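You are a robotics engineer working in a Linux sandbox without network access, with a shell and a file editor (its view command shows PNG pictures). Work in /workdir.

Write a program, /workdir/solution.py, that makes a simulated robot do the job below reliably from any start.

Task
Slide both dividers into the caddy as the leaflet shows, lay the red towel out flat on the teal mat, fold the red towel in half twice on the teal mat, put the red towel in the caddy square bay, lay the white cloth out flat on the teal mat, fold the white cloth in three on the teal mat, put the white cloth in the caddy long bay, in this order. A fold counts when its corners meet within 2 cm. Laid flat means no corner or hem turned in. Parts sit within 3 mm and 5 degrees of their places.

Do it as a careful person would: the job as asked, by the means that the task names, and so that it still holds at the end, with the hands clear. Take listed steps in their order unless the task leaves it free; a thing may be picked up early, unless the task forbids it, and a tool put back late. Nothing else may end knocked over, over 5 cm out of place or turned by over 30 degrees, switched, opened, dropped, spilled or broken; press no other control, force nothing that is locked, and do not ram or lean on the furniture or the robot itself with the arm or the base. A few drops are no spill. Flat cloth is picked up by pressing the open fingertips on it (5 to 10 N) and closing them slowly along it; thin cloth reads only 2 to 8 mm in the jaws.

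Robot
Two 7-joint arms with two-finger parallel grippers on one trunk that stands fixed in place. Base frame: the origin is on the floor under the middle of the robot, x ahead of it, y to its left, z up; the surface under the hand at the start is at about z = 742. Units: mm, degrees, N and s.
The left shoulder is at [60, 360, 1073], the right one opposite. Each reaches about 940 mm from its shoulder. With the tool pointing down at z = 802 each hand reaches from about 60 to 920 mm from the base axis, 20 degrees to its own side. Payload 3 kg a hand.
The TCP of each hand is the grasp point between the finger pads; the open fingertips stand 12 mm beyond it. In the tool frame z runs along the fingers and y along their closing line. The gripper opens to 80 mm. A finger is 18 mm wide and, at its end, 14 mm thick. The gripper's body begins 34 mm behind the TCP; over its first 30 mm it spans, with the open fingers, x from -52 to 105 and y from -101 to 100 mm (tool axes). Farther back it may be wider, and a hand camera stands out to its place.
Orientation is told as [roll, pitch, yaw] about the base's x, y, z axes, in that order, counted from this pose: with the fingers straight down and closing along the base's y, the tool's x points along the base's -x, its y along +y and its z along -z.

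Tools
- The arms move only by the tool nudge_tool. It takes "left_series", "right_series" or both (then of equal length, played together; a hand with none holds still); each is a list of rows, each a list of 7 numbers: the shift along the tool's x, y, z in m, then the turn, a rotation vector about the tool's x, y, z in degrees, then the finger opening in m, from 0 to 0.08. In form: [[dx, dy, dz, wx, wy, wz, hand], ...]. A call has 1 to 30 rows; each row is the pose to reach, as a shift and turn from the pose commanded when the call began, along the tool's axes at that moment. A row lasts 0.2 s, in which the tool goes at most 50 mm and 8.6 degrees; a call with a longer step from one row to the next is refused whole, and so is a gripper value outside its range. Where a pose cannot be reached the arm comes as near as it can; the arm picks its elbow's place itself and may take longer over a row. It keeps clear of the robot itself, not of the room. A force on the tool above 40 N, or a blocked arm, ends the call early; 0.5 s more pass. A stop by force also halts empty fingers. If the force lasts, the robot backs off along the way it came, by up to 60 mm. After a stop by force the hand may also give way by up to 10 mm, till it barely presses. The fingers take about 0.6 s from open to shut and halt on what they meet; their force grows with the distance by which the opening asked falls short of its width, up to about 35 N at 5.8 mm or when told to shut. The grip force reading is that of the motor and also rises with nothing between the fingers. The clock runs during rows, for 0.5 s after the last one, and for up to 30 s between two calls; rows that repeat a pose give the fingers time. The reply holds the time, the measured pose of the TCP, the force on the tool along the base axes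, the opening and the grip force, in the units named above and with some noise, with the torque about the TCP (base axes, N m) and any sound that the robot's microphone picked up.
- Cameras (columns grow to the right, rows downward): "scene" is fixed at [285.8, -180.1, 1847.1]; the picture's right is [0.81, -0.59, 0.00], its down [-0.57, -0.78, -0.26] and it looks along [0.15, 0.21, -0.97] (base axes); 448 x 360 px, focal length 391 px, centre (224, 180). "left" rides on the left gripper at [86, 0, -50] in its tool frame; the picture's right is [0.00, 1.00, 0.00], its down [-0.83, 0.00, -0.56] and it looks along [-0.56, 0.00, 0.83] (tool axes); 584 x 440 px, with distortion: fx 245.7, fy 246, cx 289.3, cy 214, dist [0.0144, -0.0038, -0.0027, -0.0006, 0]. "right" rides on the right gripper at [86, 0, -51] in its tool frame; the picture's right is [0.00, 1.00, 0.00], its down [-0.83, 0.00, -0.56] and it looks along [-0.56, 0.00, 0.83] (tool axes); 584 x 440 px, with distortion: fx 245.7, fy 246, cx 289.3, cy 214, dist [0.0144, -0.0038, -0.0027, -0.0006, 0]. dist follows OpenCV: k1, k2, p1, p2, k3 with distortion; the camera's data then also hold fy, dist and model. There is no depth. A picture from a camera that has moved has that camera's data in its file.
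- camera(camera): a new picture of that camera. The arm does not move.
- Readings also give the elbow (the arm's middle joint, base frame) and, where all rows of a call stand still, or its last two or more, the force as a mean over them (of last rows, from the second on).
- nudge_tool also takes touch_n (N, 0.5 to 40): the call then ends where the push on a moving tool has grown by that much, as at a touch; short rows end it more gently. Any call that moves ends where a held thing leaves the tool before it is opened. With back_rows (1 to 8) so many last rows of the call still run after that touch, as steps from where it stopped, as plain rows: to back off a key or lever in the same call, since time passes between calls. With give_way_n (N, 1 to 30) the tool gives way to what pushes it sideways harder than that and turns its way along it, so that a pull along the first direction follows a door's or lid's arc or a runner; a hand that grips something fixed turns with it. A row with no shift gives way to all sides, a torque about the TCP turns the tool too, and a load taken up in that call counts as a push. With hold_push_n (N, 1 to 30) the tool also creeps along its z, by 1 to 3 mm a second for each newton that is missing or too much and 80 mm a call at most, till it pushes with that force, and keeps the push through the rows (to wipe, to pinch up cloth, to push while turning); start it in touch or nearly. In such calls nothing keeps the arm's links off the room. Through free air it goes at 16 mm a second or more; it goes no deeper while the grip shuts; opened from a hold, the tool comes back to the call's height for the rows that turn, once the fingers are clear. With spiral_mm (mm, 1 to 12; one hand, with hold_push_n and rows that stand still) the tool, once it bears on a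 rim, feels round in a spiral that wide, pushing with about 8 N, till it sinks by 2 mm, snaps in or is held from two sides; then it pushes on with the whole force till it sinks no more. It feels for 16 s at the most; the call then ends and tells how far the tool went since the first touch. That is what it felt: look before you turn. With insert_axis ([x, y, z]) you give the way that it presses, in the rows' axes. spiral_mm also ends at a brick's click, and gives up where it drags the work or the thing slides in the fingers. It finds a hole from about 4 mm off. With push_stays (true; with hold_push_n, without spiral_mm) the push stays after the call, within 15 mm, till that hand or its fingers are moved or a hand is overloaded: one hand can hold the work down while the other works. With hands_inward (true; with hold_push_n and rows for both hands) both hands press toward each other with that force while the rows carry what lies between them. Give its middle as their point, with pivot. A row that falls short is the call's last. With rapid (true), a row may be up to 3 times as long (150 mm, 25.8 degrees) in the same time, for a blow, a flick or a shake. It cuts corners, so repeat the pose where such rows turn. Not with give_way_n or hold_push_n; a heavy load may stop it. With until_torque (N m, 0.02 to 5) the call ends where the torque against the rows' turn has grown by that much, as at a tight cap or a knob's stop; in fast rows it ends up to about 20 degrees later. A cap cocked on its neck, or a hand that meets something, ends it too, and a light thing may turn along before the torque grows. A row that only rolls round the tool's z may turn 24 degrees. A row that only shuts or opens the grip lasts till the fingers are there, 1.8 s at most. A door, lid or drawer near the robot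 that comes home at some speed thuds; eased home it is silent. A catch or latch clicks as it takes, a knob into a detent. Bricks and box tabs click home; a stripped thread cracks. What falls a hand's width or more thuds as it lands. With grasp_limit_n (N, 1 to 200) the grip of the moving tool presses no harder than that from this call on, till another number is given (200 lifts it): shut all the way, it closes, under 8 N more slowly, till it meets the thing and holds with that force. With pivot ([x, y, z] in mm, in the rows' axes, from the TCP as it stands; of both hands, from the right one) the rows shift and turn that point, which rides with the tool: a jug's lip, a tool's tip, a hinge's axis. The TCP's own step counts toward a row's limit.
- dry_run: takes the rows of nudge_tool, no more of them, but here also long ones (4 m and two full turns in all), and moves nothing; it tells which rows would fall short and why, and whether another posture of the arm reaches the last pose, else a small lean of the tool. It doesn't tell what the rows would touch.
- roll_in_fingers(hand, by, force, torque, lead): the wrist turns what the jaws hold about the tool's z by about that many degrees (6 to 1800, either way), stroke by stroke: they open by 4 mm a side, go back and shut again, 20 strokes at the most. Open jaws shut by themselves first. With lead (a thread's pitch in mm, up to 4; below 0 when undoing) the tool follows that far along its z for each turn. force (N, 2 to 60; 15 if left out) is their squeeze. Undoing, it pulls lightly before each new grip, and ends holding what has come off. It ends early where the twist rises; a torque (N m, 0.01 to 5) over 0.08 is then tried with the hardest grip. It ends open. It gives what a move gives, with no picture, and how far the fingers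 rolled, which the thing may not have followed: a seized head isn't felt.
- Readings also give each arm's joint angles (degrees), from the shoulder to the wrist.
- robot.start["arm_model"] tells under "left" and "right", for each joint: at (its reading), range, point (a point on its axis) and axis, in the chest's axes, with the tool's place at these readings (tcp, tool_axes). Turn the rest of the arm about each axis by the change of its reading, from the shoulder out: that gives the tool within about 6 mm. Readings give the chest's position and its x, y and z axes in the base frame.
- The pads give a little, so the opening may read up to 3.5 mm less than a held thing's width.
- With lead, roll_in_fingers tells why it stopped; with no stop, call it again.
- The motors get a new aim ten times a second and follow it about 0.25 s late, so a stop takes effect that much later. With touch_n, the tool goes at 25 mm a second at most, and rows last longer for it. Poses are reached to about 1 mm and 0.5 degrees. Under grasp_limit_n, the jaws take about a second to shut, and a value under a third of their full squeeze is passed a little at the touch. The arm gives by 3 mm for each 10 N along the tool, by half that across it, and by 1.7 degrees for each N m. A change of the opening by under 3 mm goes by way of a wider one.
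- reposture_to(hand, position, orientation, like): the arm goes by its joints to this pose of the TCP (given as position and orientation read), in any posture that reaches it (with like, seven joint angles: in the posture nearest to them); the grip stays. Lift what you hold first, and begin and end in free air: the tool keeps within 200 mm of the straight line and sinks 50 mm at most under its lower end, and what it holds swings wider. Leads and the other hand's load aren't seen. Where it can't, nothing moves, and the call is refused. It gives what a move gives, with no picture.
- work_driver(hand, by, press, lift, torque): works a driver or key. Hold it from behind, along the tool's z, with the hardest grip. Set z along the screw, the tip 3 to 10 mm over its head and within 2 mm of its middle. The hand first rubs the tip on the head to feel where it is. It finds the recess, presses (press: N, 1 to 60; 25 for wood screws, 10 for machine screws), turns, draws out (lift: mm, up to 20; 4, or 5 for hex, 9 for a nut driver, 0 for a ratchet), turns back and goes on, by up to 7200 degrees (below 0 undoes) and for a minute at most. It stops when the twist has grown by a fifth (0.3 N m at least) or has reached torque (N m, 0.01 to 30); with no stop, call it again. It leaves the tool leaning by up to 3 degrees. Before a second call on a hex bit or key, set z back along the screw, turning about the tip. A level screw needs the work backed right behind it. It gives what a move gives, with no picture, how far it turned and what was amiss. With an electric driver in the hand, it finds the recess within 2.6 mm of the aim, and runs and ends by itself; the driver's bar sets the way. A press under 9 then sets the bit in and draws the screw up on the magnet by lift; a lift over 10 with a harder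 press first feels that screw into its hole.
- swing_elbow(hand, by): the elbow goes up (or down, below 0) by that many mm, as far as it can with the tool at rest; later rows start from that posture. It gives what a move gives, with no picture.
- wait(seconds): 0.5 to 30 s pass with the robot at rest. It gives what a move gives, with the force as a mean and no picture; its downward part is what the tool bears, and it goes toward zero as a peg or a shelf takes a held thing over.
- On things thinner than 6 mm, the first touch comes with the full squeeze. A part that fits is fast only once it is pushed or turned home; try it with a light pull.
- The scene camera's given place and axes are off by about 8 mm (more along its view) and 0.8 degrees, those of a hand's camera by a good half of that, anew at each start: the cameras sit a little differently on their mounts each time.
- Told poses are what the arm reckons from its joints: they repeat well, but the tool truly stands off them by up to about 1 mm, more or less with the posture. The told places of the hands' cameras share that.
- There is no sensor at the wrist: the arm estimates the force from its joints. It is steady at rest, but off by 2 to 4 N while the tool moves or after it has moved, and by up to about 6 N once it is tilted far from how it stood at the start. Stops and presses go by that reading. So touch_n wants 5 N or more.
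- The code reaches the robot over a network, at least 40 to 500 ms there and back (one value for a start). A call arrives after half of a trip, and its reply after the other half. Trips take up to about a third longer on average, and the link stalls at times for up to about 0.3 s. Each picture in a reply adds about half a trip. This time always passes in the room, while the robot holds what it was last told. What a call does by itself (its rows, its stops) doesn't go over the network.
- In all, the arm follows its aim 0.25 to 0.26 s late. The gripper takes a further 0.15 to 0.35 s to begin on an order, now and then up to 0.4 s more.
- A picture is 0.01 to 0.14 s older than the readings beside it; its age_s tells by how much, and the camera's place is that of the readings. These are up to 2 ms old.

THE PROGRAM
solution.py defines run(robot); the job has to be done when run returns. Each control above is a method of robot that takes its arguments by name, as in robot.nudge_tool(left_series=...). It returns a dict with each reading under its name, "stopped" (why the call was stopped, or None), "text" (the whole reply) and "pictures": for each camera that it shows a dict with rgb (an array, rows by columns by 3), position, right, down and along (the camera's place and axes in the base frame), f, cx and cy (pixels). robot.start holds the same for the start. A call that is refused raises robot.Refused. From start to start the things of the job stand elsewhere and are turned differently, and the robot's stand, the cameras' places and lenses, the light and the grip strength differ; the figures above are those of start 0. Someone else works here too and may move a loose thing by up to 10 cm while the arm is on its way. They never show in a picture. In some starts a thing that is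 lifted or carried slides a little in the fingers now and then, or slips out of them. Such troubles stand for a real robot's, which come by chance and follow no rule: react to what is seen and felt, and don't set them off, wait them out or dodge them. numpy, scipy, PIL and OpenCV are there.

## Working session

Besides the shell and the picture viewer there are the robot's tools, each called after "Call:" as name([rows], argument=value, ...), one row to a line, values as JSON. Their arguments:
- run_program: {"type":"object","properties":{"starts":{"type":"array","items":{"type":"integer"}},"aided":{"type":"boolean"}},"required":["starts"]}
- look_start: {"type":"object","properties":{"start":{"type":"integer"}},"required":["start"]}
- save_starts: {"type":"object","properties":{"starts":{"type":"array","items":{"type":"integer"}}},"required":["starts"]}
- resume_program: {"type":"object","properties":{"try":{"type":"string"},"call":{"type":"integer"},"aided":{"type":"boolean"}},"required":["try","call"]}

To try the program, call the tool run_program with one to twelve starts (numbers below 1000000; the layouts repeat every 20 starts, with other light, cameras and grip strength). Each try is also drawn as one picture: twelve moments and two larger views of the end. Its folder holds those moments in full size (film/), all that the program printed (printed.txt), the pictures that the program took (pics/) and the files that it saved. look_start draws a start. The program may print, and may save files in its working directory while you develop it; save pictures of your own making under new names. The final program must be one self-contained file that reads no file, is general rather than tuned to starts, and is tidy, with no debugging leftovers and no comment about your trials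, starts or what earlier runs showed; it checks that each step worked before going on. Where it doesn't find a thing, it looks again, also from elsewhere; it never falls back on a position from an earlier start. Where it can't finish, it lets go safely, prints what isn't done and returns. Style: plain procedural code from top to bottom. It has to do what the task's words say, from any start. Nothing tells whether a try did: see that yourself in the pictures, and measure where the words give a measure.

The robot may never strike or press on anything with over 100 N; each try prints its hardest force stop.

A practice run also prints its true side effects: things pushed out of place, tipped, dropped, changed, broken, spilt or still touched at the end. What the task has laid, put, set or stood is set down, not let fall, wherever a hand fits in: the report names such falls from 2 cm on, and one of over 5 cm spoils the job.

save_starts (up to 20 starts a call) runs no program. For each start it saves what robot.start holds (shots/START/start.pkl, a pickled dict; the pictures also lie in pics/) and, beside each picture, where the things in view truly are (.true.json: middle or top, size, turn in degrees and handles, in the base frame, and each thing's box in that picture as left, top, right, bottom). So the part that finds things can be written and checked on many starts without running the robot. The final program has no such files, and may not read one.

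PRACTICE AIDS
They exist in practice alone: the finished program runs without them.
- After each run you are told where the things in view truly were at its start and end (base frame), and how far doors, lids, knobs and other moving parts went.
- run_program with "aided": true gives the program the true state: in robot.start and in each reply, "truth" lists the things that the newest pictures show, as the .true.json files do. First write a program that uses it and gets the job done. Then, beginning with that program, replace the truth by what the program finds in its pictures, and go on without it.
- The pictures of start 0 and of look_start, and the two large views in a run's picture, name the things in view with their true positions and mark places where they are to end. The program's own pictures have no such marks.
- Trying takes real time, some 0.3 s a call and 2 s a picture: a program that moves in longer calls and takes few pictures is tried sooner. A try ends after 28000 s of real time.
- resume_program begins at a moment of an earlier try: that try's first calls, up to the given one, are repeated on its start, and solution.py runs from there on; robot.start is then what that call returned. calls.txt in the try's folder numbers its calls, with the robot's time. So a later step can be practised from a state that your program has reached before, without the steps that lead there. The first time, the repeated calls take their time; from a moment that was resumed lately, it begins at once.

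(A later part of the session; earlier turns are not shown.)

```bash
cd /workdir/dev; cat p00_head.py p10_motion.py p20_vision.py
```

```text
"""Fit the dividers into the caddy, then flatten, fold and stow the towel and the cloth.

Lengths are in mm, angles in degrees, and everything is in the robot's base frame.
"""
import itertools
import math

import cv2
import numpy as np
from scipy import ndimage
from scipy.optimize import least_squares
from scipy.spatial.transform import Rotation

HANDS = ("left", "right")
SIDE = {"left": 1.0, "right": -1.0}
SHOULDER = {"left": np.array([60.0, 360.0]), "right": np.array([60.0, -360.0])}
REACH = 795.0                      # level reach from a shoulder with the tool pointing down
TIP = 12.0                         # the fingertips stand this far beyond the TCP
CAMERA_AT = np.array([86.0, 0.0, -50.0])
UP = np.array([0.0, 0.0, 1.0])

SURFACE = 742.0                    # about the height of the work surface, until it is measured
MAT_SIZE = (340.0, 320.0)
MAT_THICKNESS = 2.0
MAT_TINT = np.array([0.477, 1.0, 0.951])
CADDY_SIZE, CADDY_HEIGHT, CADDY_WALL = 304.0, 40.0, 4.0
LONG_SLOT, SHORT_SLOT = -24.0, 45.0        # how far the slots lie from the caddy's middle, in its own axes
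DIVIDER_LENGTH = {"long": 294.0, "short": 168.0}
DIVIDER_HEIGHT, DIVIDER_THICKNESS = 50.0, 4.0

STATE = {}


class Trouble(Exception):
    """A step did not come out as it should."""


# ---------------------------------------------------------------- moving the hands

def turned(yaw=0.0, pitch=0.0, roll=0.0):
    """Tool axes for these angles, counted from the pose with the fingers straight down."""
    return Rotation.from_euler("xyz", [roll, pitch, yaw], degrees=True).as_matrix() @ np.diag([-1.0, 1.0, -1.0])


def unit(vector):
    return np.asarray(vector, float) / max(np.linalg.norm(vector), 1e-9)


def heading(vector):
    return math.degrees(math.atan2(vector[1], vector[0]))


def towards(angle):
    return np.array([math.cos(math.radians(angle)), math.sin(math.radians(angle))])


def across(vector):
    """The level vector turned a quarter turn to the left."""
    return np.array([-vector[1], vector[0]])


def wrapped(angle, middle=0.0, period=360.0):
    return (angle - middle + period / 2) % period - period / 2 + middle


def at(xy, z):
    return np.array([xy[0], xy[1], z], float)


def other(hand):
    return "right" if hand == "left" else "left"


def stretch_to(hand, point):
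    return np.linalg.norm(np.asarray(point)[:2] - SHOULDER[hand])


def nearer_hand(point):
    return min(HANDS, key=lambda hand: stretch_to(hand, point))


def position(hand):
    return np.array(STATE["reading"][hand + "_position"], float)


def axes(hand):
    roll, pitch, yaw = STATE["reading"][hand + "_orientation"]
    return turned(yaw, pitch, roll)


def force(hand):
    return np.array(STATE["reading"][hand + "_wrist_force"], float)


def opening(hand):
    return STATE["reading"][hand + "_grip_width"]


def play(paths, **options):
    """Run each hand through its list of (position, axes, opening); returns why it stopped, or None."""
    count = max(len(path) for path in paths.values())
    for first in range(0, count, 30):
        series = {}
        for hand, path in paths.items():
            origin, frame = position(hand), axes(hand)
            part = (list(path) + [path[-1]] * (count - len(path)))[first:first + 30]
            series[hand + "_series"] = [
                [float(v) for v in (*(frame.T @ (place - origin) / 1000),
                                    *Rotation.from_matrix(frame.T @ pose).as_rotvec(degrees=True),
                                    min(grip, 80.0) / 1000)]
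                for place, pose, grip in part]
            STATE["grip"][hand] = part[-1][2]
        STATE["reading"] = STATE["robot"].nudge_tool(**series, **options)
        if STATE["reading"]["stopped"]:
            return STATE["reading"]["stopped"]
    return None


def yaw_and_lean(hand, pose):
    """Split tool axes into a turn about the vertical, within the wrist's range, and the lean that remains."""
    x, y, z, w = Rotation.from_matrix(pose @ turned().T).as_quat()
    yaw = wrapped(2 * math.degrees(math.atan2(z, w)), -70 * SIDE[hand])
    return yaw, Rotation.from_matrix(turned(yaw).T @ pose).as_rotvec(degrees=True)


def move(goals, step=42.0, rest=0, **options):
    """Take the hands through their waypoints together, with a soft start and end.

    goals maps a hand to a waypoint (position, axes, opening) or to a list of them; None keeps a value.
    """
    tracks = {}
    for hand, points in goals.items():
        place, pose, grip = position(hand), axes(hand), STATE["grip"][hand]
        track = [np.hstack([place, *yaw_and_lean(hand, pose), grip])]
        for point in points if isinstance(points, list) else [points]:
            point = tuple(point) + (None,) * (3 - len(point))
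            place, pose, grip = (old if new is None else new for old, new in zip((place, pose, grip), point))
            track.append(np.hstack([place, *yaw_and_lean(hand, pose), grip]))
        tracks[hand] = np.array(track)
    legs = np.max([np.maximum(np.linalg.norm(np.diff(t[:, :3], axis=0), axis=1) / step,
                              np.hypot(np.diff(t[:, 3]), np.linalg.norm(np.diff(t[:, 4:7], axis=0), axis=1)) / 7.2)
                   for t in tracks.values()], axis=0) + 1e-3
    marks = np.concatenate([[0.0], np.cumsum(legs)])
    strides = np.ones(math.ceil(marks[-1]) + 1)
    strides[[0, -1]] = 0.5
    moments = np.concatenate([np.cumsum(strides) / strides.sum() * marks[-1], [marks[-1]] * rest])
    paths = {}
    for hand, track in tracks.items():
        rows = np.column_stack([np.interp(moments, marks, track[:, k]) for k in range(7)])
        grips = track[np.clip(np.searchsorted(marks, moments), 1, len(marks) - 1), 7]
        paths[hand] = [(row[:3], turned(row[3]) @ Rotation.from_rotvec(row[4:], degrees=True).as_matrix(), grip)
                       for row, grip in zip(rows, grips)]
    return play(paths, **options)


def go(goals, **options):
    """Move through free air, and make sure that the hands got there."""
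    for _ in range(2):
        why = move(goals, **options)
        if why:
            raise Trouble(why)
        goals = {hand: points[-1] if isinstance(points, list) else points for hand, points in goals.items()}
        if all(np.linalg.norm(position(hand) - point[0]) < 8 for hand, point in goals.items()):
            return
    raise Trouble("a hand did not get to its place")


def settle(hand, place, pose):
    """Bring a hand to a pose as exactly as the arm allows."""
    for _ in range(4):
        why = move({hand: (place, pose)}, step=15.0, rest=1)
        if why:
            raise Trouble(why)
        if np.linalg.norm(position(hand) - place) < 0.35 and Rotation.from_matrix(axes(hand).T @ pose).magnitude() < 0.003:
            return


def set_grip(grips, rows=1):
    """Open or shut the fingers with the hands at rest."""
    return play({hand: [(position(hand), axes(hand), grip)] * rows for hand, grip in grips.items()})


def camera_pose(spot, yaw=0.0, pitch=20.0, roll=0.0):
    """The waypoint that brings a hand's camera to the spot."""
    pose = turned(yaw, pitch, roll)
    return np.asarray(spot, float) - pose @ CAMERA_AT, pose


# ---------------------------------------------------------------- seeing

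def mounted(view, mount):
    """The view as seen from a camera that sits off its told place by mount (shift, then turn, in its own axes)."""
    place, frame = view["told"]
    return dict(view, place=place + frame @ mount[:3],
                frame=frame @ Rotation.from_rotvec(mount[3:6], degrees=True).as_matrix())


def view_of(picture, hand):
    frame = Rotation.from_matrix(np.column_stack([picture["right"], picture["down"], picture["along"]])).as_matrix()
    lens = np.array([[picture["f"], 0, picture["cx"]], [0, picture.get("fy", picture["f"]), picture["cy"]], [0, 0, 1.0]])
    view = mounted({"rgb": np.asarray(picture["rgb"], np.float32) * STATE["balance"][hand],
                    "told": (np.array(picture["position"], float), frame),
                    "lens": lens, "dist": np.array(picture.get("dist", np.zeros(5)), float),
                    "tcp": position(hand), "tool": axes(hand), "opening": opening(hand)}, STATE["mount"][hand])
    view["free"] = clear_of_hand(view)
    return view


def look(hand):
    return view_of(STATE["robot"].camera(camera=hand)["pictures"][hand], hand)


def pixels_of(view, points):
    """Where the points show in the picture; points out of sight get a place outside it."""
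    local = (np.asarray(points, float) - view["place"]) @ view["frame"]
    depth = np.maximum(local[..., 2], 1e-6)
    x, y = local[..., 0] / depth, local[..., 1] / depth
    excess = np.maximum(np.hypot(x, y) / 1.9, 1.0)
    x, y = x / excess, y / excess
    k1, k2, p1, p2, k3 = view["dist"]
    r2 = x * x + y * y
    swell = 1 + r2 * (k1 + r2 * (k2 + r2 * k3))
    u = view["lens"][0, 0] * (x * swell + 2 * p1 * x * y + p2 * (r2 + 2 * x * x)) + view["lens"][0, 2]
    v = view["lens"][1, 1] * (y * swell + 2 * p2 * x * y + p1 * (r2 + 2 * y * y)) + view["lens"][1, 2]
    return np.stack([u, v], axis=-1)


def rays_of(view, pixels):
    flat = cv2.undistortPoints(np.asarray(pixels, float).reshape(-1, 1, 2), view["lens"], view["dist"]).reshape(-1, 2)
    return np.column_stack([flat, np.ones(len(flat))]) @ view["frame"].T


def on_plane(view, pixels, point, normal=UP):
    """Where the pixels' rays meet the plane through the point."""
    rays = rays_of(view, pixels)
    return view["place"] + rays * ((np.asarray(point) - view["place"]) @ normal / (rays @ normal))[:, None]


def sample(image, pixels, outside=0.0):
    pixels = np.asarray(pixels, np.float32)
    return cv2.remap(image, pixels[..., 0].copy(), pixels[..., 1].copy(), cv2.INTER_LINEAR,
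                     borderMode=cv2.BORDER_CONSTANT, borderValue=(outside,) * 3)


def tints(rgb):
    """Redness and blueness against green, each between -1 and 1 and free of brightness."""
    red, green, blue = np.moveaxis(cv2.GaussianBlur(rgb, (0, 0), 0.8), -1, 0)
    return (red - green) / (red + green + 6), (blue - green) / (blue + green + 6)


def light(view, weights):
    """A mix of the colour channels in linear light, in which blurred edges keep their place."""
    return (128 * (view["rgb"] / 128) ** 2.1) @ np.float32(weights)


def colour_mask(rgb, colour):
    redness, blueness = tints(rgb)
    if colour == "teal":
        return (redness < -0.17) & (blueness > -0.2)
    if colour == "yellow":
        return (blueness < -0.6) & (redness < 0.4)
    if colour == "red":
        return (redness + 0.6 * blueness > 0.13) & (redness > 0.12) & (blueness > -0.45)
    neutral = (redness > -0.12) & (redness < 0.16) & (blueness > -0.15 + 0.2 * np.maximum(redness, 0))
    return neutral & (rgb.sum(axis=-1) > 12)


def blobs(mask, least):
    """The connected parts of a mask that have at least so many pixels, largest first."""
    count, labels, stats, _ = cv2.connectedComponentsWithStats(mask.astype(np.uint8), connectivity=4)
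    order = 1 + np.argsort(-stats[1:, cv2.CC_STAT_AREA])
    return [labels == k for k in order if stats[k, cv2.CC_STAT_AREA] >= least]


def clear_of_hand(view):
    """The part of a hand's picture that its own fingers and body leave free."""
    free = np.ones(view["rgb"].shape[:2], np.uint8)
    half = view["opening"] / 2
    for side in (-1, 1):
        for box in ([(x, y, z) for x in (-14, 14) for y in (half - 4, half + 19) for z in (-14, 16)],
                    [(x, y, z) for x in (-16, 17) for y in (half + 2, half + 33) for z in (-6, -36)]):
            corners = view["tcp"] + np.array(box) * [1, side, 1] @ view["tool"].T
            cv2.fillConvexPoly(free, cv2.convexHull(pixels_of(view, corners).astype(np.int32)), 0)
    body = view["tcp"] + np.array([[24, 0, -29]]) @ view["tool"].T
    free[max(int(pixels_of(view, body)[0, 1]), 0):] = 0
    return free


def plan(view, z, middle, half, grain=1.0):
    """A picture of the plane at height z from straight above: rows run along x, columns along y."""
    ticks = np.arange(-half, half + grain / 2, grain)
    xs, ys = np.meshgrid(middle[0] + ticks, middle[1] + ticks, indexing="ij")
    pixels = pixels_of(view, np.stack([xs, ys, np.full_like(xs, z)], axis=-1))
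    return {"rgb": sample(view["rgb"], pixels), "seen": sample(view["free"].astype(np.float32), pixels) > 0.99,
            "origin": np.asarray(middle[:2], float) - half, "grain": grain}


def outline(chart, mask):
    """The outer border of a mask in a plan, as points in the base frame, counter-clockwise."""
    borders, _ = cv2.findContours(mask.astype(np.uint8), cv2.RETR_EXTERNAL, cv2.CHAIN_APPROX_NONE)
    points = chart["origin"] + max(borders, key=len)[:, 0, ::-1] * chart["grain"]
    return points if cv2.contourArea(points.astype(np.float32), True) > 0 else points[::-1]


def box_round(points):
    """Middle, heading of the longer side, length and width of the least rectangle round the points."""
    middle, (length, width), angle = cv2.minAreaRect(np.asarray(points, np.float32))
    if length < width:
        length, width, angle = width, length, angle + 90
    return np.array(middle, float), wrapped(angle, 0, 180), length, width


def box_corners(middle, angle, length, width, z):
    along = towards(angle)
    return np.array([at(middle + a * along * length / 2 + b * across(along) * width / 2, z)
                     for a, b in ((-1, -1), (1, -1), (1, 1), (-1, 1))])


def edge_pixels(view, signal, start, end, inward, search, least):
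    """Where the signal rises most steeply towards the inside, near the picture of the line from start to end."""
    shares = np.linspace(0.06, 0.94, 40)[:, None]
    points = start + (end - start) * shares
    base = pixels_of(view, points)
    run = pixels_of(view, points + unit(end - start)) - base
    normal = np.column_stack([-run[:, 1], run[:, 0]]) / np.maximum(np.linalg.norm(run, axis=1), 1e-9)[:, None]
    normal *= np.sign(np.sum(normal * (pixels_of(view, points + inward) - base), axis=1))[:, None]
    offsets = np.arange(-search - 2, search + 2.01, 0.25)
    grid = base[:, None] + normal[:, None] * offsets[:, None]
    sideways = normal[:, None, ::-1] * [1, -1]
    profiles = np.mean([sample(signal, grid + k * sideways) for k in (-2, -1, 0, 1, 2)], axis=0)
    slopes = 4 * ndimage.gaussian_filter1d(profiles, 3.0, axis=1, order=1)
    peaks = 1 + np.argmax(slopes[:, 1:-1], axis=1)
    before, top, after = (slopes[np.arange(len(base)), peaks + k] for k in (-1, 0, 1))
    found = offsets[peaks] + 0.125 * (after - before) / np.maximum(2 * top - before - after, 1e-6)
    free = sample(view["free"].astype(np.float32), grid).min(axis=1) > 0.99
    return (base + normal * found[:, None])[free & (np.abs(found) < search) & (top > least)]


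def misses(view, pixels, start, end):
    """How many pixels each of these lies off the picture of the line from start to end."""
    if not len(pixels):
        return np.zeros(0)
    return rays_of(view, pixels) @ unit(np.cross(start - view["place"], end - view["place"])) * view["lens"][0, 0]
```

```bash
cd /workdir/dev; cat p30_survey.py p40_dividers.py
```

```text
# ---------------------------------------------------------------- the bench, the mat and the caddy

def park(*hands):
    """Raise the hands and draw them back to their own sides."""
    goals = {}
    for hand in hands:
        raised = at(position(hand), max(position(hand)[2], STATE["mat"]["z"] + 150))
        goals[hand] = [(raised,), (np.array([380.0, 500.0 * SIDE[hand], STATE["mat"]["z"] + 290]), turned(), 80.0)]
    move(goals)


def look_down(hand, xy, height, yaw=0.0):
    """A picture from that high over a point of the bench."""
    go({hand: (*camera_pose(at(xy, STATE["mat"]["z"] + height), yaw, 24.0), 80.0)}, rest=1)
    return look(hand)


def search(finder, what, hands=HANDS):
    """Look over the bench, from one place after another, until the finder gives something."""
    for x, y, height in ((520, 290, 450), (500, 130, 480), (650, 400, 480), (400, 480, 420)):
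        for hand in hands:
            if abs(position(other(hand))[1]) < 380 and y < 250:
                park(other(hand))
            found = finder(look_down(hand, (x, y * SIDE[hand]), height))
            if found is not None:
                return found
    raise Trouble(f"the {what} was not found")


def spot_mat(view):
    chart = plan(view, STATE["mat"]["z"], view["place"], 600, 2.0)
    for part in blobs(colour_mask(chart["rgb"], "teal"), 10000)[:1]:
        middle, angle, length, width = box_round(outline(chart, part))
        if width > 0.75 * MAT_SIZE[1]:
            return {"middle": middle, "angle": angle, "length": length, "width": width, "z": STATE["mat"]["z"]}
    return None


def calibrate(hand):
    """Find how the hand's camera truly sits, and the mat's place and height, from views of the mat's edges."""
    mat = STATE["mat"]
    views = []
    for ahead, height, yaw, pitch in ((0, 350, -75 * SIDE[hand], 24), (0, 350, 75 * SIDE[hand], 24),
                                      (-140, 220, 0, -3), (35, 260, 0, 36)):
        go({hand: camera_pose(at(mat["middle"] + [ahead, 0], mat["z"] + height), yaw, pitch)}, rest=1)
        views.append(look(hand))
    guess = np.array([0, 0, 0, 0, 0, 0, *mat["middle"], mat["angle"], mat["length"], mat["width"], mat["z"]], float)
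    for reach in (22, 6, 2.5):
        corners = box_corners(guess[6:8], *guess[8:])
        edges = [(view, k, edge_pixels(mounted(view, guess), light(view, (-1, 1, 0)), corners[k - 1], corners[k],
                                       unit(2 * corners.mean(axis=0) - corners[k - 1] - corners[k]), reach, 3))
                 for view in views for k in range(4)]

        def errors(values):
            box = box_corners(values[6:8], *values[8:])
            return np.concatenate([misses(mounted(view, values), pixels, box[k - 1], box[k]) for view, k, pixels in edges]
                                  + [values[:3] / 20, values[3:6] / 2])

        guess = least_squares(errors, guess, loss="soft_l1", f_scale=0.3).x
    if np.sum(np.abs(errors(guess)) < 0.5) < 250:
        raise Trouble(f"the {hand} camera could not be set by the mat's edges")
    STATE["mount"][hand] = guess[:6]
    STATE["mat"] = {"middle": guess[6:8], "angle": guess[8], "length": guess[9], "width": guess[10], "z": guess[11]}
    tint = np.median(views[0]["rgb"][colour_mask(views[0]["rgb"], "teal")], axis=0)
    STATE["balance"][hand] = np.float32(MAT_TINT * tint[1] / tint)


def rim_level():
    return STATE["mat"]["z"] - MAT_THICKNESS + CADDY_HEIGHT


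def spot_caddy(view):
    """The caddy's rough place: a grey square with coloured bench all round it."""
    grain = 4.0
    chart = plan(view, rim_level(), view["place"], 560, grain)
    grey = np.where(chart["seen"], 2.0 * colour_mask(chart["rgb"], "grey") - 1, 0).astype(np.float32)
    ticks = np.arange(-60, 61) * grain
    xs, ys = np.meshgrid(ticks, ticks, indexing="ij")
    best = (0.0, None)
    for angle in range(-45, 45, 3):
        c, s = towards(angle)
        inside = CADDY_SIZE / 2 - np.maximum(np.abs(c * xs + s * ys), np.abs(c * ys - s * xs))
        band, ring = (inside > 0) & (inside < 40), (inside < 0) & (inside > -14)
        score = cv2.filter2D(grey, -1, np.float32(band / band.sum() - ring / ring.sum()), borderType=cv2.BORDER_CONSTANT)
        if score.max() > best[0]:
            cell = np.array(np.unravel_index(np.argmax(score), score.shape))
            best = (score.max(), {"middle": chart["origin"] + cell * grain, "angle": float(angle)})
    return best[1] if best[0] > 1.1 else None


def fit_caddy(view, caddy):
    """The caddy's exact place, from the outline of its rounded rim; None if the picture does not bear it out."""
    signal = -np.abs(light(view, (1, -1, 0))) - np.abs(light(view, (0, 1, -1)))
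    yellow = ndimage.binary_dilation(colour_mask(view["rgb"], "yellow"), iterations=2)
    view = dict(view, free=view["free"] & ~yellow)
    guess = np.array([*caddy["middle"], caddy["angle"], 0.0])

    def sides(values):
        for k in range(4):
            outward = towards(values[2] + 90 * k)
            from_outside = (view["place"][:2] - values[:2]) @ outward > CADDY_SIZE / 2
            z = rim_level() + values[3] - (CADDY_HEIGHT - 2 if from_outside else 2)
            middle = values[:2] + outward * (CADDY_SIZE / 2 - 2)
            yield at(middle - 150 * across(outward), z), at(middle + 150 * across(outward), z), at(outward, 0)

    for reach in (12, 4, 2):
        edges = [edge_pixels(view, signal, start + 2 * outward, end + 2 * outward, -outward, reach, 2.5)
                 for start, end, outward in sides(guess)]

        def errors(values):
            parts = [[values[3] / 2], (values[:3] - guess[:3]) / 100]
            for pixels, (start, end, outward) in zip(edges, sides(values)):
                clear = unit(np.cross(end - start, start - view["place"]))
                clear *= 2 * np.sign(clear @ outward)
                parts.append(misses(view, pixels, start + clear, end + clear))
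            return parts

        guess = least_squares(lambda values: np.concatenate(errors(values)), guess, loss="cauchy", f_scale=0.5).x
    agreeing = [np.sum(np.abs(part) < 0.8) for part in errors(guess)[2:]]
    if sorted(agreeing)[1] < 6 or sum(agreeing) < 40:
        return None
    return {"middle": guess[:2], "angle": guess[2]}


def in_caddy(caddy, along, left):
    """A point given in the caddy's own axes: along the long divider, and towards the short one's side."""
    return caddy["middle"] + along * towards(caddy["angle"]) + left * across(towards(caddy["angle"]))


def ribs_show(view, caddy):
    """How plainly ribs show where the leaflet has the three slots, on walls that are otherwise smooth."""
    wall = CADDY_SIZE / 2 - 8
    shade = np.log(cv2.GaussianBlur(view["rgb"].mean(axis=2), (0, 0), 0.6) + 8)
    total = 0.0
    for slot, run in (((-wall, LONG_SLOT), (0, 1)), ((wall, LONG_SLOT), (0, 1)), ((SHORT_SLOT, wall), (1, 0))):
        grid = [[at(in_caddy(caddy, *(np.array(slot) + k * np.array(run))), rim_level() - depth) for k in range(-14, 15)]
                for depth in range(4, 28, 4)]
        total += np.abs(np.diff(sample(shade, pixels_of(view, grid)), axis=1)).mean()
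    return total


def find_caddy():
    """Find the caddy and which way round it stands."""
    for height in (360, 420):
        caddy = search(spot_caddy, "caddy", ("right", "left"))
        hand = nearer_hand(caddy["middle"])
        park(other(hand))
        view = look_down(hand, caddy["middle"], height)
        caddy = fit_caddy(view, spot_caddy(view) or caddy)
        if caddy is not None:
            ways = [dict(caddy, angle=wrapped(caddy["angle"] + turn)) for turn in (0, 90, 180, 270)]
            STATE["caddy"] = max(ways, key=lambda way: ribs_show(view, way))
            return
    raise Trouble("the caddy's rim was not made out")


def survey():
    """Find the mat, set both cameras by it, and find the caddy."""
    STATE["mat"] = search(spot_mat, "teal mat")
    for hand in ("right", "left"):
        park(other(hand))
        calibrate(hand)
    park("left")
    find_caddy()


# ---------------------------------------------------------------- the dividers
# A plate is a dict of its middle, its length and its frame: along it, through it, and up its height.

def standing_plate(kind, xy, angle, top):
    return {"middle": at(xy, top - DIVIDER_HEIGHT / 2), "length": DIVIDER_LENGTH[kind],
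            "frame": Rotation.from_euler("z", angle, degrees=True).as_matrix()}


def plate_point(plate, along=0.0, through=0.0, up=0.0):
    return plate["middle"] + plate["frame"] @ [along, through, up]


def shifted(plate, change):
    """The plate shifted along and turned about its own axes."""
    return dict(plate, middle=plate_point(plate, *change[:3]),
                frame=plate["frame"] @ Rotation.from_rotvec(change[3:], degrees=True).as_matrix())


def seated_plate(kind):
    """Where the leaflet has this divider."""
    caddy = STATE["caddy"]
    top = rim_level() - CADDY_HEIGHT + CADDY_WALL + DIVIDER_HEIGHT
    if kind == "long":
        return standing_plate(kind, in_caddy(caddy, 0, LONG_SLOT), caddy["angle"], top)
    left = (LONG_SLOT + DIVIDER_THICKNESS / 2 + CADDY_SIZE / 2 - CADDY_WALL) / 2
    return standing_plate(kind, in_caddy(caddy, SHORT_SLOT, left), caddy["angle"] - 90, top)


def fit_plate(view, plate, free, reaches=(9, 3, 2), lowest=-math.inf):
    """Fit the plate to its yellow outline above the lowest level, changing only the free ones of its six freedoms.

    Returns the plate and how many points of the outline agree with it.
    """
    half = np.array([plate["length"], DIVIDER_THICKNESS, DIVIDER_HEIGHT]) / 2
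    signal = light(view, (0, 0.2, -1))
    near_yellow = ndimage.binary_dilation(colour_mask(view["rgb"], "yellow"), iterations=2).astype(np.float32)
    for reach in reaches:
        eye = (view["place"] - plate["middle"]) @ plate["frame"]
        edges = []
        for (a, b, run), sign_a, sign_b in itertools.product(((0, 1, 2), (1, 2, 0), (2, 0, 1)), (-1, 1), (-1, 1)):
            if (sign_a * eye[a] > half[a]) == (sign_b * eye[b] > half[b]):
                continue
            ends = np.zeros((2, 3))
            ends[:, a], ends[:, b], ends[:, run] = sign_a * half[a], sign_b * half[b], (-half[run], half[run])
            start, end = (plate_point(plate, *point) for point in ends)
            if min(start[2], end[2]) < lowest:
                ends[:, 2] = np.maximum(ends[:, 2], lowest - plate["middle"][2])
                start, end = (plate_point(plate, *point) for point in ends)
                if run != 2:
                    continue
            if run != 1:
                pixels = edge_pixels(view, signal, start, end, unit(plate["middle"] - (start + end) / 2), reach, 1.0)
                if len(pixels):
                    edges.append((ends, pixels[sample(near_yellow, pixels[None])[0] > 0.5]))

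        def moved(values):
            change = np.zeros(6)
            change[list(free)] = values
            return shifted(plate, change)

        def errors(values):
            trial = moved(values)
            return np.concatenate([values / 30] + [misses(view, pixels, plate_point(trial, *ends[0]), plate_point(trial, *ends[1]))
                                                   for ends, pixels in edges])

        best = least_squares(errors, np.zeros(len(free)), loss="cauchy", f_scale=max(0.6, reach / 6)).x
        agreeing = int(np.sum(np.abs(errors(best)[len(free):]) < 1.0))
        plate = moved(best)
    return plate, agreeing


def spot_divider(view, kind):
    """The rough place of the divider's upper edge, taking it to be standing, and the breadth it shows."""
    top = seated_plate(kind)["middle"][2] + DIVIDER_HEIGHT / 2
    for part in blobs(ndimage.binary_closing(colour_mask(view["rgb"], "yellow") & (view["free"] > 0)), 120):
        points = on_plane(view, np.argwhere(part)[:, ::-1], top * UP)[:, :2]
        middle, angle, length, width = box_round(points)
        if 0.8 < length / DIVIDER_LENGTH[kind] < 1.1 and width < 80:
            sideways = across(towards(angle))
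            middle = middle + sideways * np.sign((middle - view["place"][:2]) @ sideways) * max(width / 2 - 2, 0)
            return standing_plate(kind, middle, angle, top), width
    return None


def find_divider(kind):
    """Find the divider; the long one's frame is turned so that its ribs lie as they must in the caddy."""
    plate, _ = search(lambda view: spot_divider(view, kind), kind + " divider")
    hand = nearer_hand(plate["middle"])
    for height in (370, 420):
        view = look_down(hand, plate["middle"][:2] - [20, 0], height)
        plate, width = spot_divider(view, kind) or (plate, None)
        if width is None:
            continue
        if width > 30:
            raise Trouble("the divider lies flat")
        plate, agreeing = fit_plate(view, plate, (0, 1, 5), (4, 2))
        if agreeing < 30:
            continue
        if kind == "long":
            blueness = tints(view["rgb"])[1]
            ways = [shifted(plate, [0, 0, 0, 0, 0, turn]) for turn in (0, 180)]
            ribs = [sample(blueness, pixels_of(view, [[plate_point(way, SHORT_SLOT + along, through, 6)
                                                       for along in (-5, -4, 4, 5) for through in (5, 6, 7)]])).mean()
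                    for way in ways]
            log("ribs", np.array(ribs) * 10)  #D
            plate = ways[int(np.argmin(ribs))]
        return plate
    raise Trouble(f"the {kind} divider was not made out")


def in_hand(hand, plate):
    return dict(plate, middle=(plate["middle"] - position(hand)) @ axes(hand), frame=axes(hand).T @ plate["frame"])


def out_of_hand(hand, held):
    return dict(held, middle=position(hand) + axes(hand) @ held["middle"], frame=axes(hand) @ held["frame"])


def hand_for(held, plate, raised=0.0):
    """The waypoint that puts the held plate in the given one's place, or so much above it."""
    pose = plate["frame"] @ held["frame"].T
    return plate["middle"] + raised * UP - pose @ held["middle"], pose


def check_holding(hand, what):
    if opening(hand) < 0.8:
        raise Trouble(f"the {what} is not in the fingers")


def take_divider(hand, plate, goal):
    """Grip the standing plate by its upper edge, at a spot that the hand can also bring to the goal, and lift it."""
    options = []
    for along, turn in itertools.product(np.arange(-plate["length"] / 2 + 42, plate["length"] / 2 - 41, 7.0), (0, 180)):
        if plate["length"] > 200 and abs(along - SHORT_SLOT) < 24:
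            continue
        yaws = [wrapped(heading(each["frame"][:, 0]) + turn, -70 * SIDE[hand]) for each in (plate, goal)]
        stretch = max(stretch_to(hand, plate_point(each, along)) for each in (plate, goal))
        options.append((abs(along) + 10 * max(stretch - REACH + 8, 0) + sum(abs(yaw + 40 * SIDE[hand]) for yaw in yaws),
                        along, yaws[0]))
    _, along, yaw = min(options)
    spot = plate_point(plate, along, 0, DIVIDER_HEIGHT / 2 - 11)
    go({hand: (spot + 70 * UP, turned(yaw), 24.0)})
    if move({hand: (spot,)}, step=14.0, rest=1):
        raise Trouble("the fingers met something over the divider")
    set_grip({hand: 0.0}, 2)
    check_holding(hand, "divider")
    held = in_hand(hand, plate)
    held["middle"][1] = 0.0
    held["frame"] = np.round(held["frame"])
    go({hand: (spot + 70 * UP,)}, step=15.0)
    return held


def look_from_side(hand, held):
    """Measure with the other hand's camera how far along, how high and how level the plate sits in the fingers."""
    sideways = axes(hand)[:, 1] * -SIDE[hand] * np.sign(axes(hand)[1, 1])
    spot = position(hand) + 320 * sideways + 190 * UP
    go({other(hand): (*camera_pose(spot, heading(-sideways), -24.0), 80.0)}, rest=1)
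    view = look(other(hand))
    plate, agreeing = fit_plate(view, out_of_hand(hand, held), (0, 2, 4), (24, 9, 3, 2))
    run, down = axes(hand)[:, 0], axes(hand)[:, 2]
    face = position(hand) + 16 * sideways
    flanks = [edge_pixels(view, light(view, (0, 0, 1)), face + side * 9 * run - 8 * down, face + side * 9 * run + 6 * down,
                          -side * run, 4, 1.0) for side in (-1, 1)]
    if agreeing < 50 or min(len(flank) for flank in flanks) < 10:
        raise Trouble("the divider was not made out in the fingers")
    offset = np.mean([np.median((on_plane(view, flank, face, sideways) - face) @ run) for flank in flanks])
    new = in_hand(hand, dict(plate, middle=plate["middle"] - offset * run))
    log("side", agreeing, "finger off", offset, "d", new["middle"] - held["middle"], Rotation.from_matrix(new["frame"] @ held["frame"].T).as_rotvec(degrees=True))  #D
    return new


def look_along(hand, held):
    """Measure the caddy, and the plate's line, in one picture of the holding hand's own camera."""
    view = look(hand)
    caddy = fit_caddy(view, STATE["caddy"])
    plate, agreeing = fit_plate(view, out_of_hand(hand, held), (1, 5), (9, 3, 2))
    log("along", agreeing, caddy and (caddy["middle"].round(2).tolist(), round(caddy["angle"], 2)), "d", (in_hand(hand, plate)["middle"] - held["middle"]).round(2).tolist(), Rotation.from_matrix(in_hand(hand, plate)["frame"] @ held["frame"].T).as_rotvec(degrees=True).round(2).tolist())  #D
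    if caddy is None:
        return None
    STATE["caddy"] = caddy
    return in_hand(hand, plate) if agreeing >= 15 else held


def plate_width(view):
    """How broad the held plate shows to its own hand's camera, which changes at once if it shifts in the fingers."""
    return colour_mask(view["rgb"], "yellow")[60:160, 200:380].sum() / 100


def slide_in(hand, kind, held):
    """Lower the held divider into its slots, aiming afresh whenever it catches."""
    depth = CADDY_HEIGHT - CADDY_WALL
    for along, through, turn in ((0, 0, 0), (0, 0, 0), (0.7, 0, 0.2), (-0.7, 0, -0.2), (0, 0.8, 0), (0, -0.8, 0),
                                 (0.7, 0.6, -0.2), (-0.7, -0.6, 0.2)):
        hover, pose = hand_for(held, seated_plate(kind), depth + 36)
        go({hand: [(at(position(hand), hover[2]),), (hover, turned())]}, step=30.0)
        check_holding(hand, "divider")
        held = look_from_side(hand, held)
        hover, pose = hand_for(held, seated_plate(kind), depth + 36)
        go({hand: (hover + 16 * pose[:, 0], pose)}, step=30.0, rest=1)
        seen = look_along(hand, held)
        if seen is None:
            raise Trouble("the caddy moved")
        held = seen
        goal = shifted(seated_plate(kind), [along, through, 0, 0, 0, turn])
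        if kind == "short":
            go({hand: [hand_for(held, shifted(goal, [-2.5, 0, 0, 0, 0, 0]), raised) for raised in (depth + 24, depth + 7)]},
               step=15.0)
        else:
            go({hand: hand_for(held, goal, depth + 14)}, step=15.0)
        settle(hand, *hand_for(held, goal, depth + 3))
        show("settled", [hand]); log("want", hand_for(held, goal, depth + 3)[0])  #D
        before = plate_width(look(hand))
        why = move({hand: hand_for(held, goal, depth - 12)}, step=3.0, touch_n=9)
        after = plate_width(look(hand))
        show("entered", [hand]); log("width", before, after); tshow(kind + " divider")  #D
        if why or abs(after - before) > 0.05 * before:
            continue
        move({hand: hand_for(held, goal, -1.5)}, step=5.0, touch_n=9)
        show("bottom", [hand]); tshow(kind + " divider")  #D
        if out_of_hand(hand, held)["middle"][2] - goal["middle"][2] < 3:
            return
    raise Trouble(f"the {kind} divider does not go into its slots")


def is_seated(hand, kind):
    """Whether the divider's upper edge runs where it should, seen slantwise."""
    goal = seated_plate(kind)
    sideways = goal["frame"][:2, 1] * np.sign((SHOULDER[hand] - goal["middle"][:2]) @ goal["frame"][:2, 1])
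    spot = at(goal["middle"][:2] + 190 * sideways, goal["middle"][2] + 260)
    go({hand: [(at(position(hand), max(position(hand)[2], spot[2] - 150)),), (*camera_pose(spot, heading(-sideways), 5.0), 80.0)]}, rest=1)
    view = look(hand)
    plate, agreeing = fit_plate(view, goal, (0, 2, 4), (6, 3, 2), rim_level() + 2)
    rises = [plate_point(plate, end)[2] - goal["middle"][2] for end in (-goal["length"] / 2, goal["length"] / 2)]
    log("seated?", agreeing, np.array(rises), (plate["middle"] - goal["middle"]) @ goal["frame"])  #D
    return agreeing >= 25 and max(np.abs(rises)) < 2.5


def fit_divider(kind):
    for _ in range(4):
        try:
            plate = find_divider(kind)
            hand = nearer_hand(plate["middle"])
            park(other(hand))
            held = take_divider(hand, plate, seated_plate(kind))
            slide_in(hand, kind, held)
            set_grip({hand: 20.0})
            go({hand: (position(hand) + 60 * UP,)})
            park(other(hand))
            if is_seated(hand, kind):
                return
        except Trouble as trouble:
            print(f"{kind} divider: {trouble}")
            log("TROUBLE", trouble); show(); shot("scene", f"trouble{int(STATE['reading']['time'])}"); tshow(kind + " divider"); tshow("caddy")  #D
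            set_grip({hand: 40.0 for hand in HANDS})
            park(*HANDS)
    raise Trouble(f"the {kind} divider is not in its place")
```

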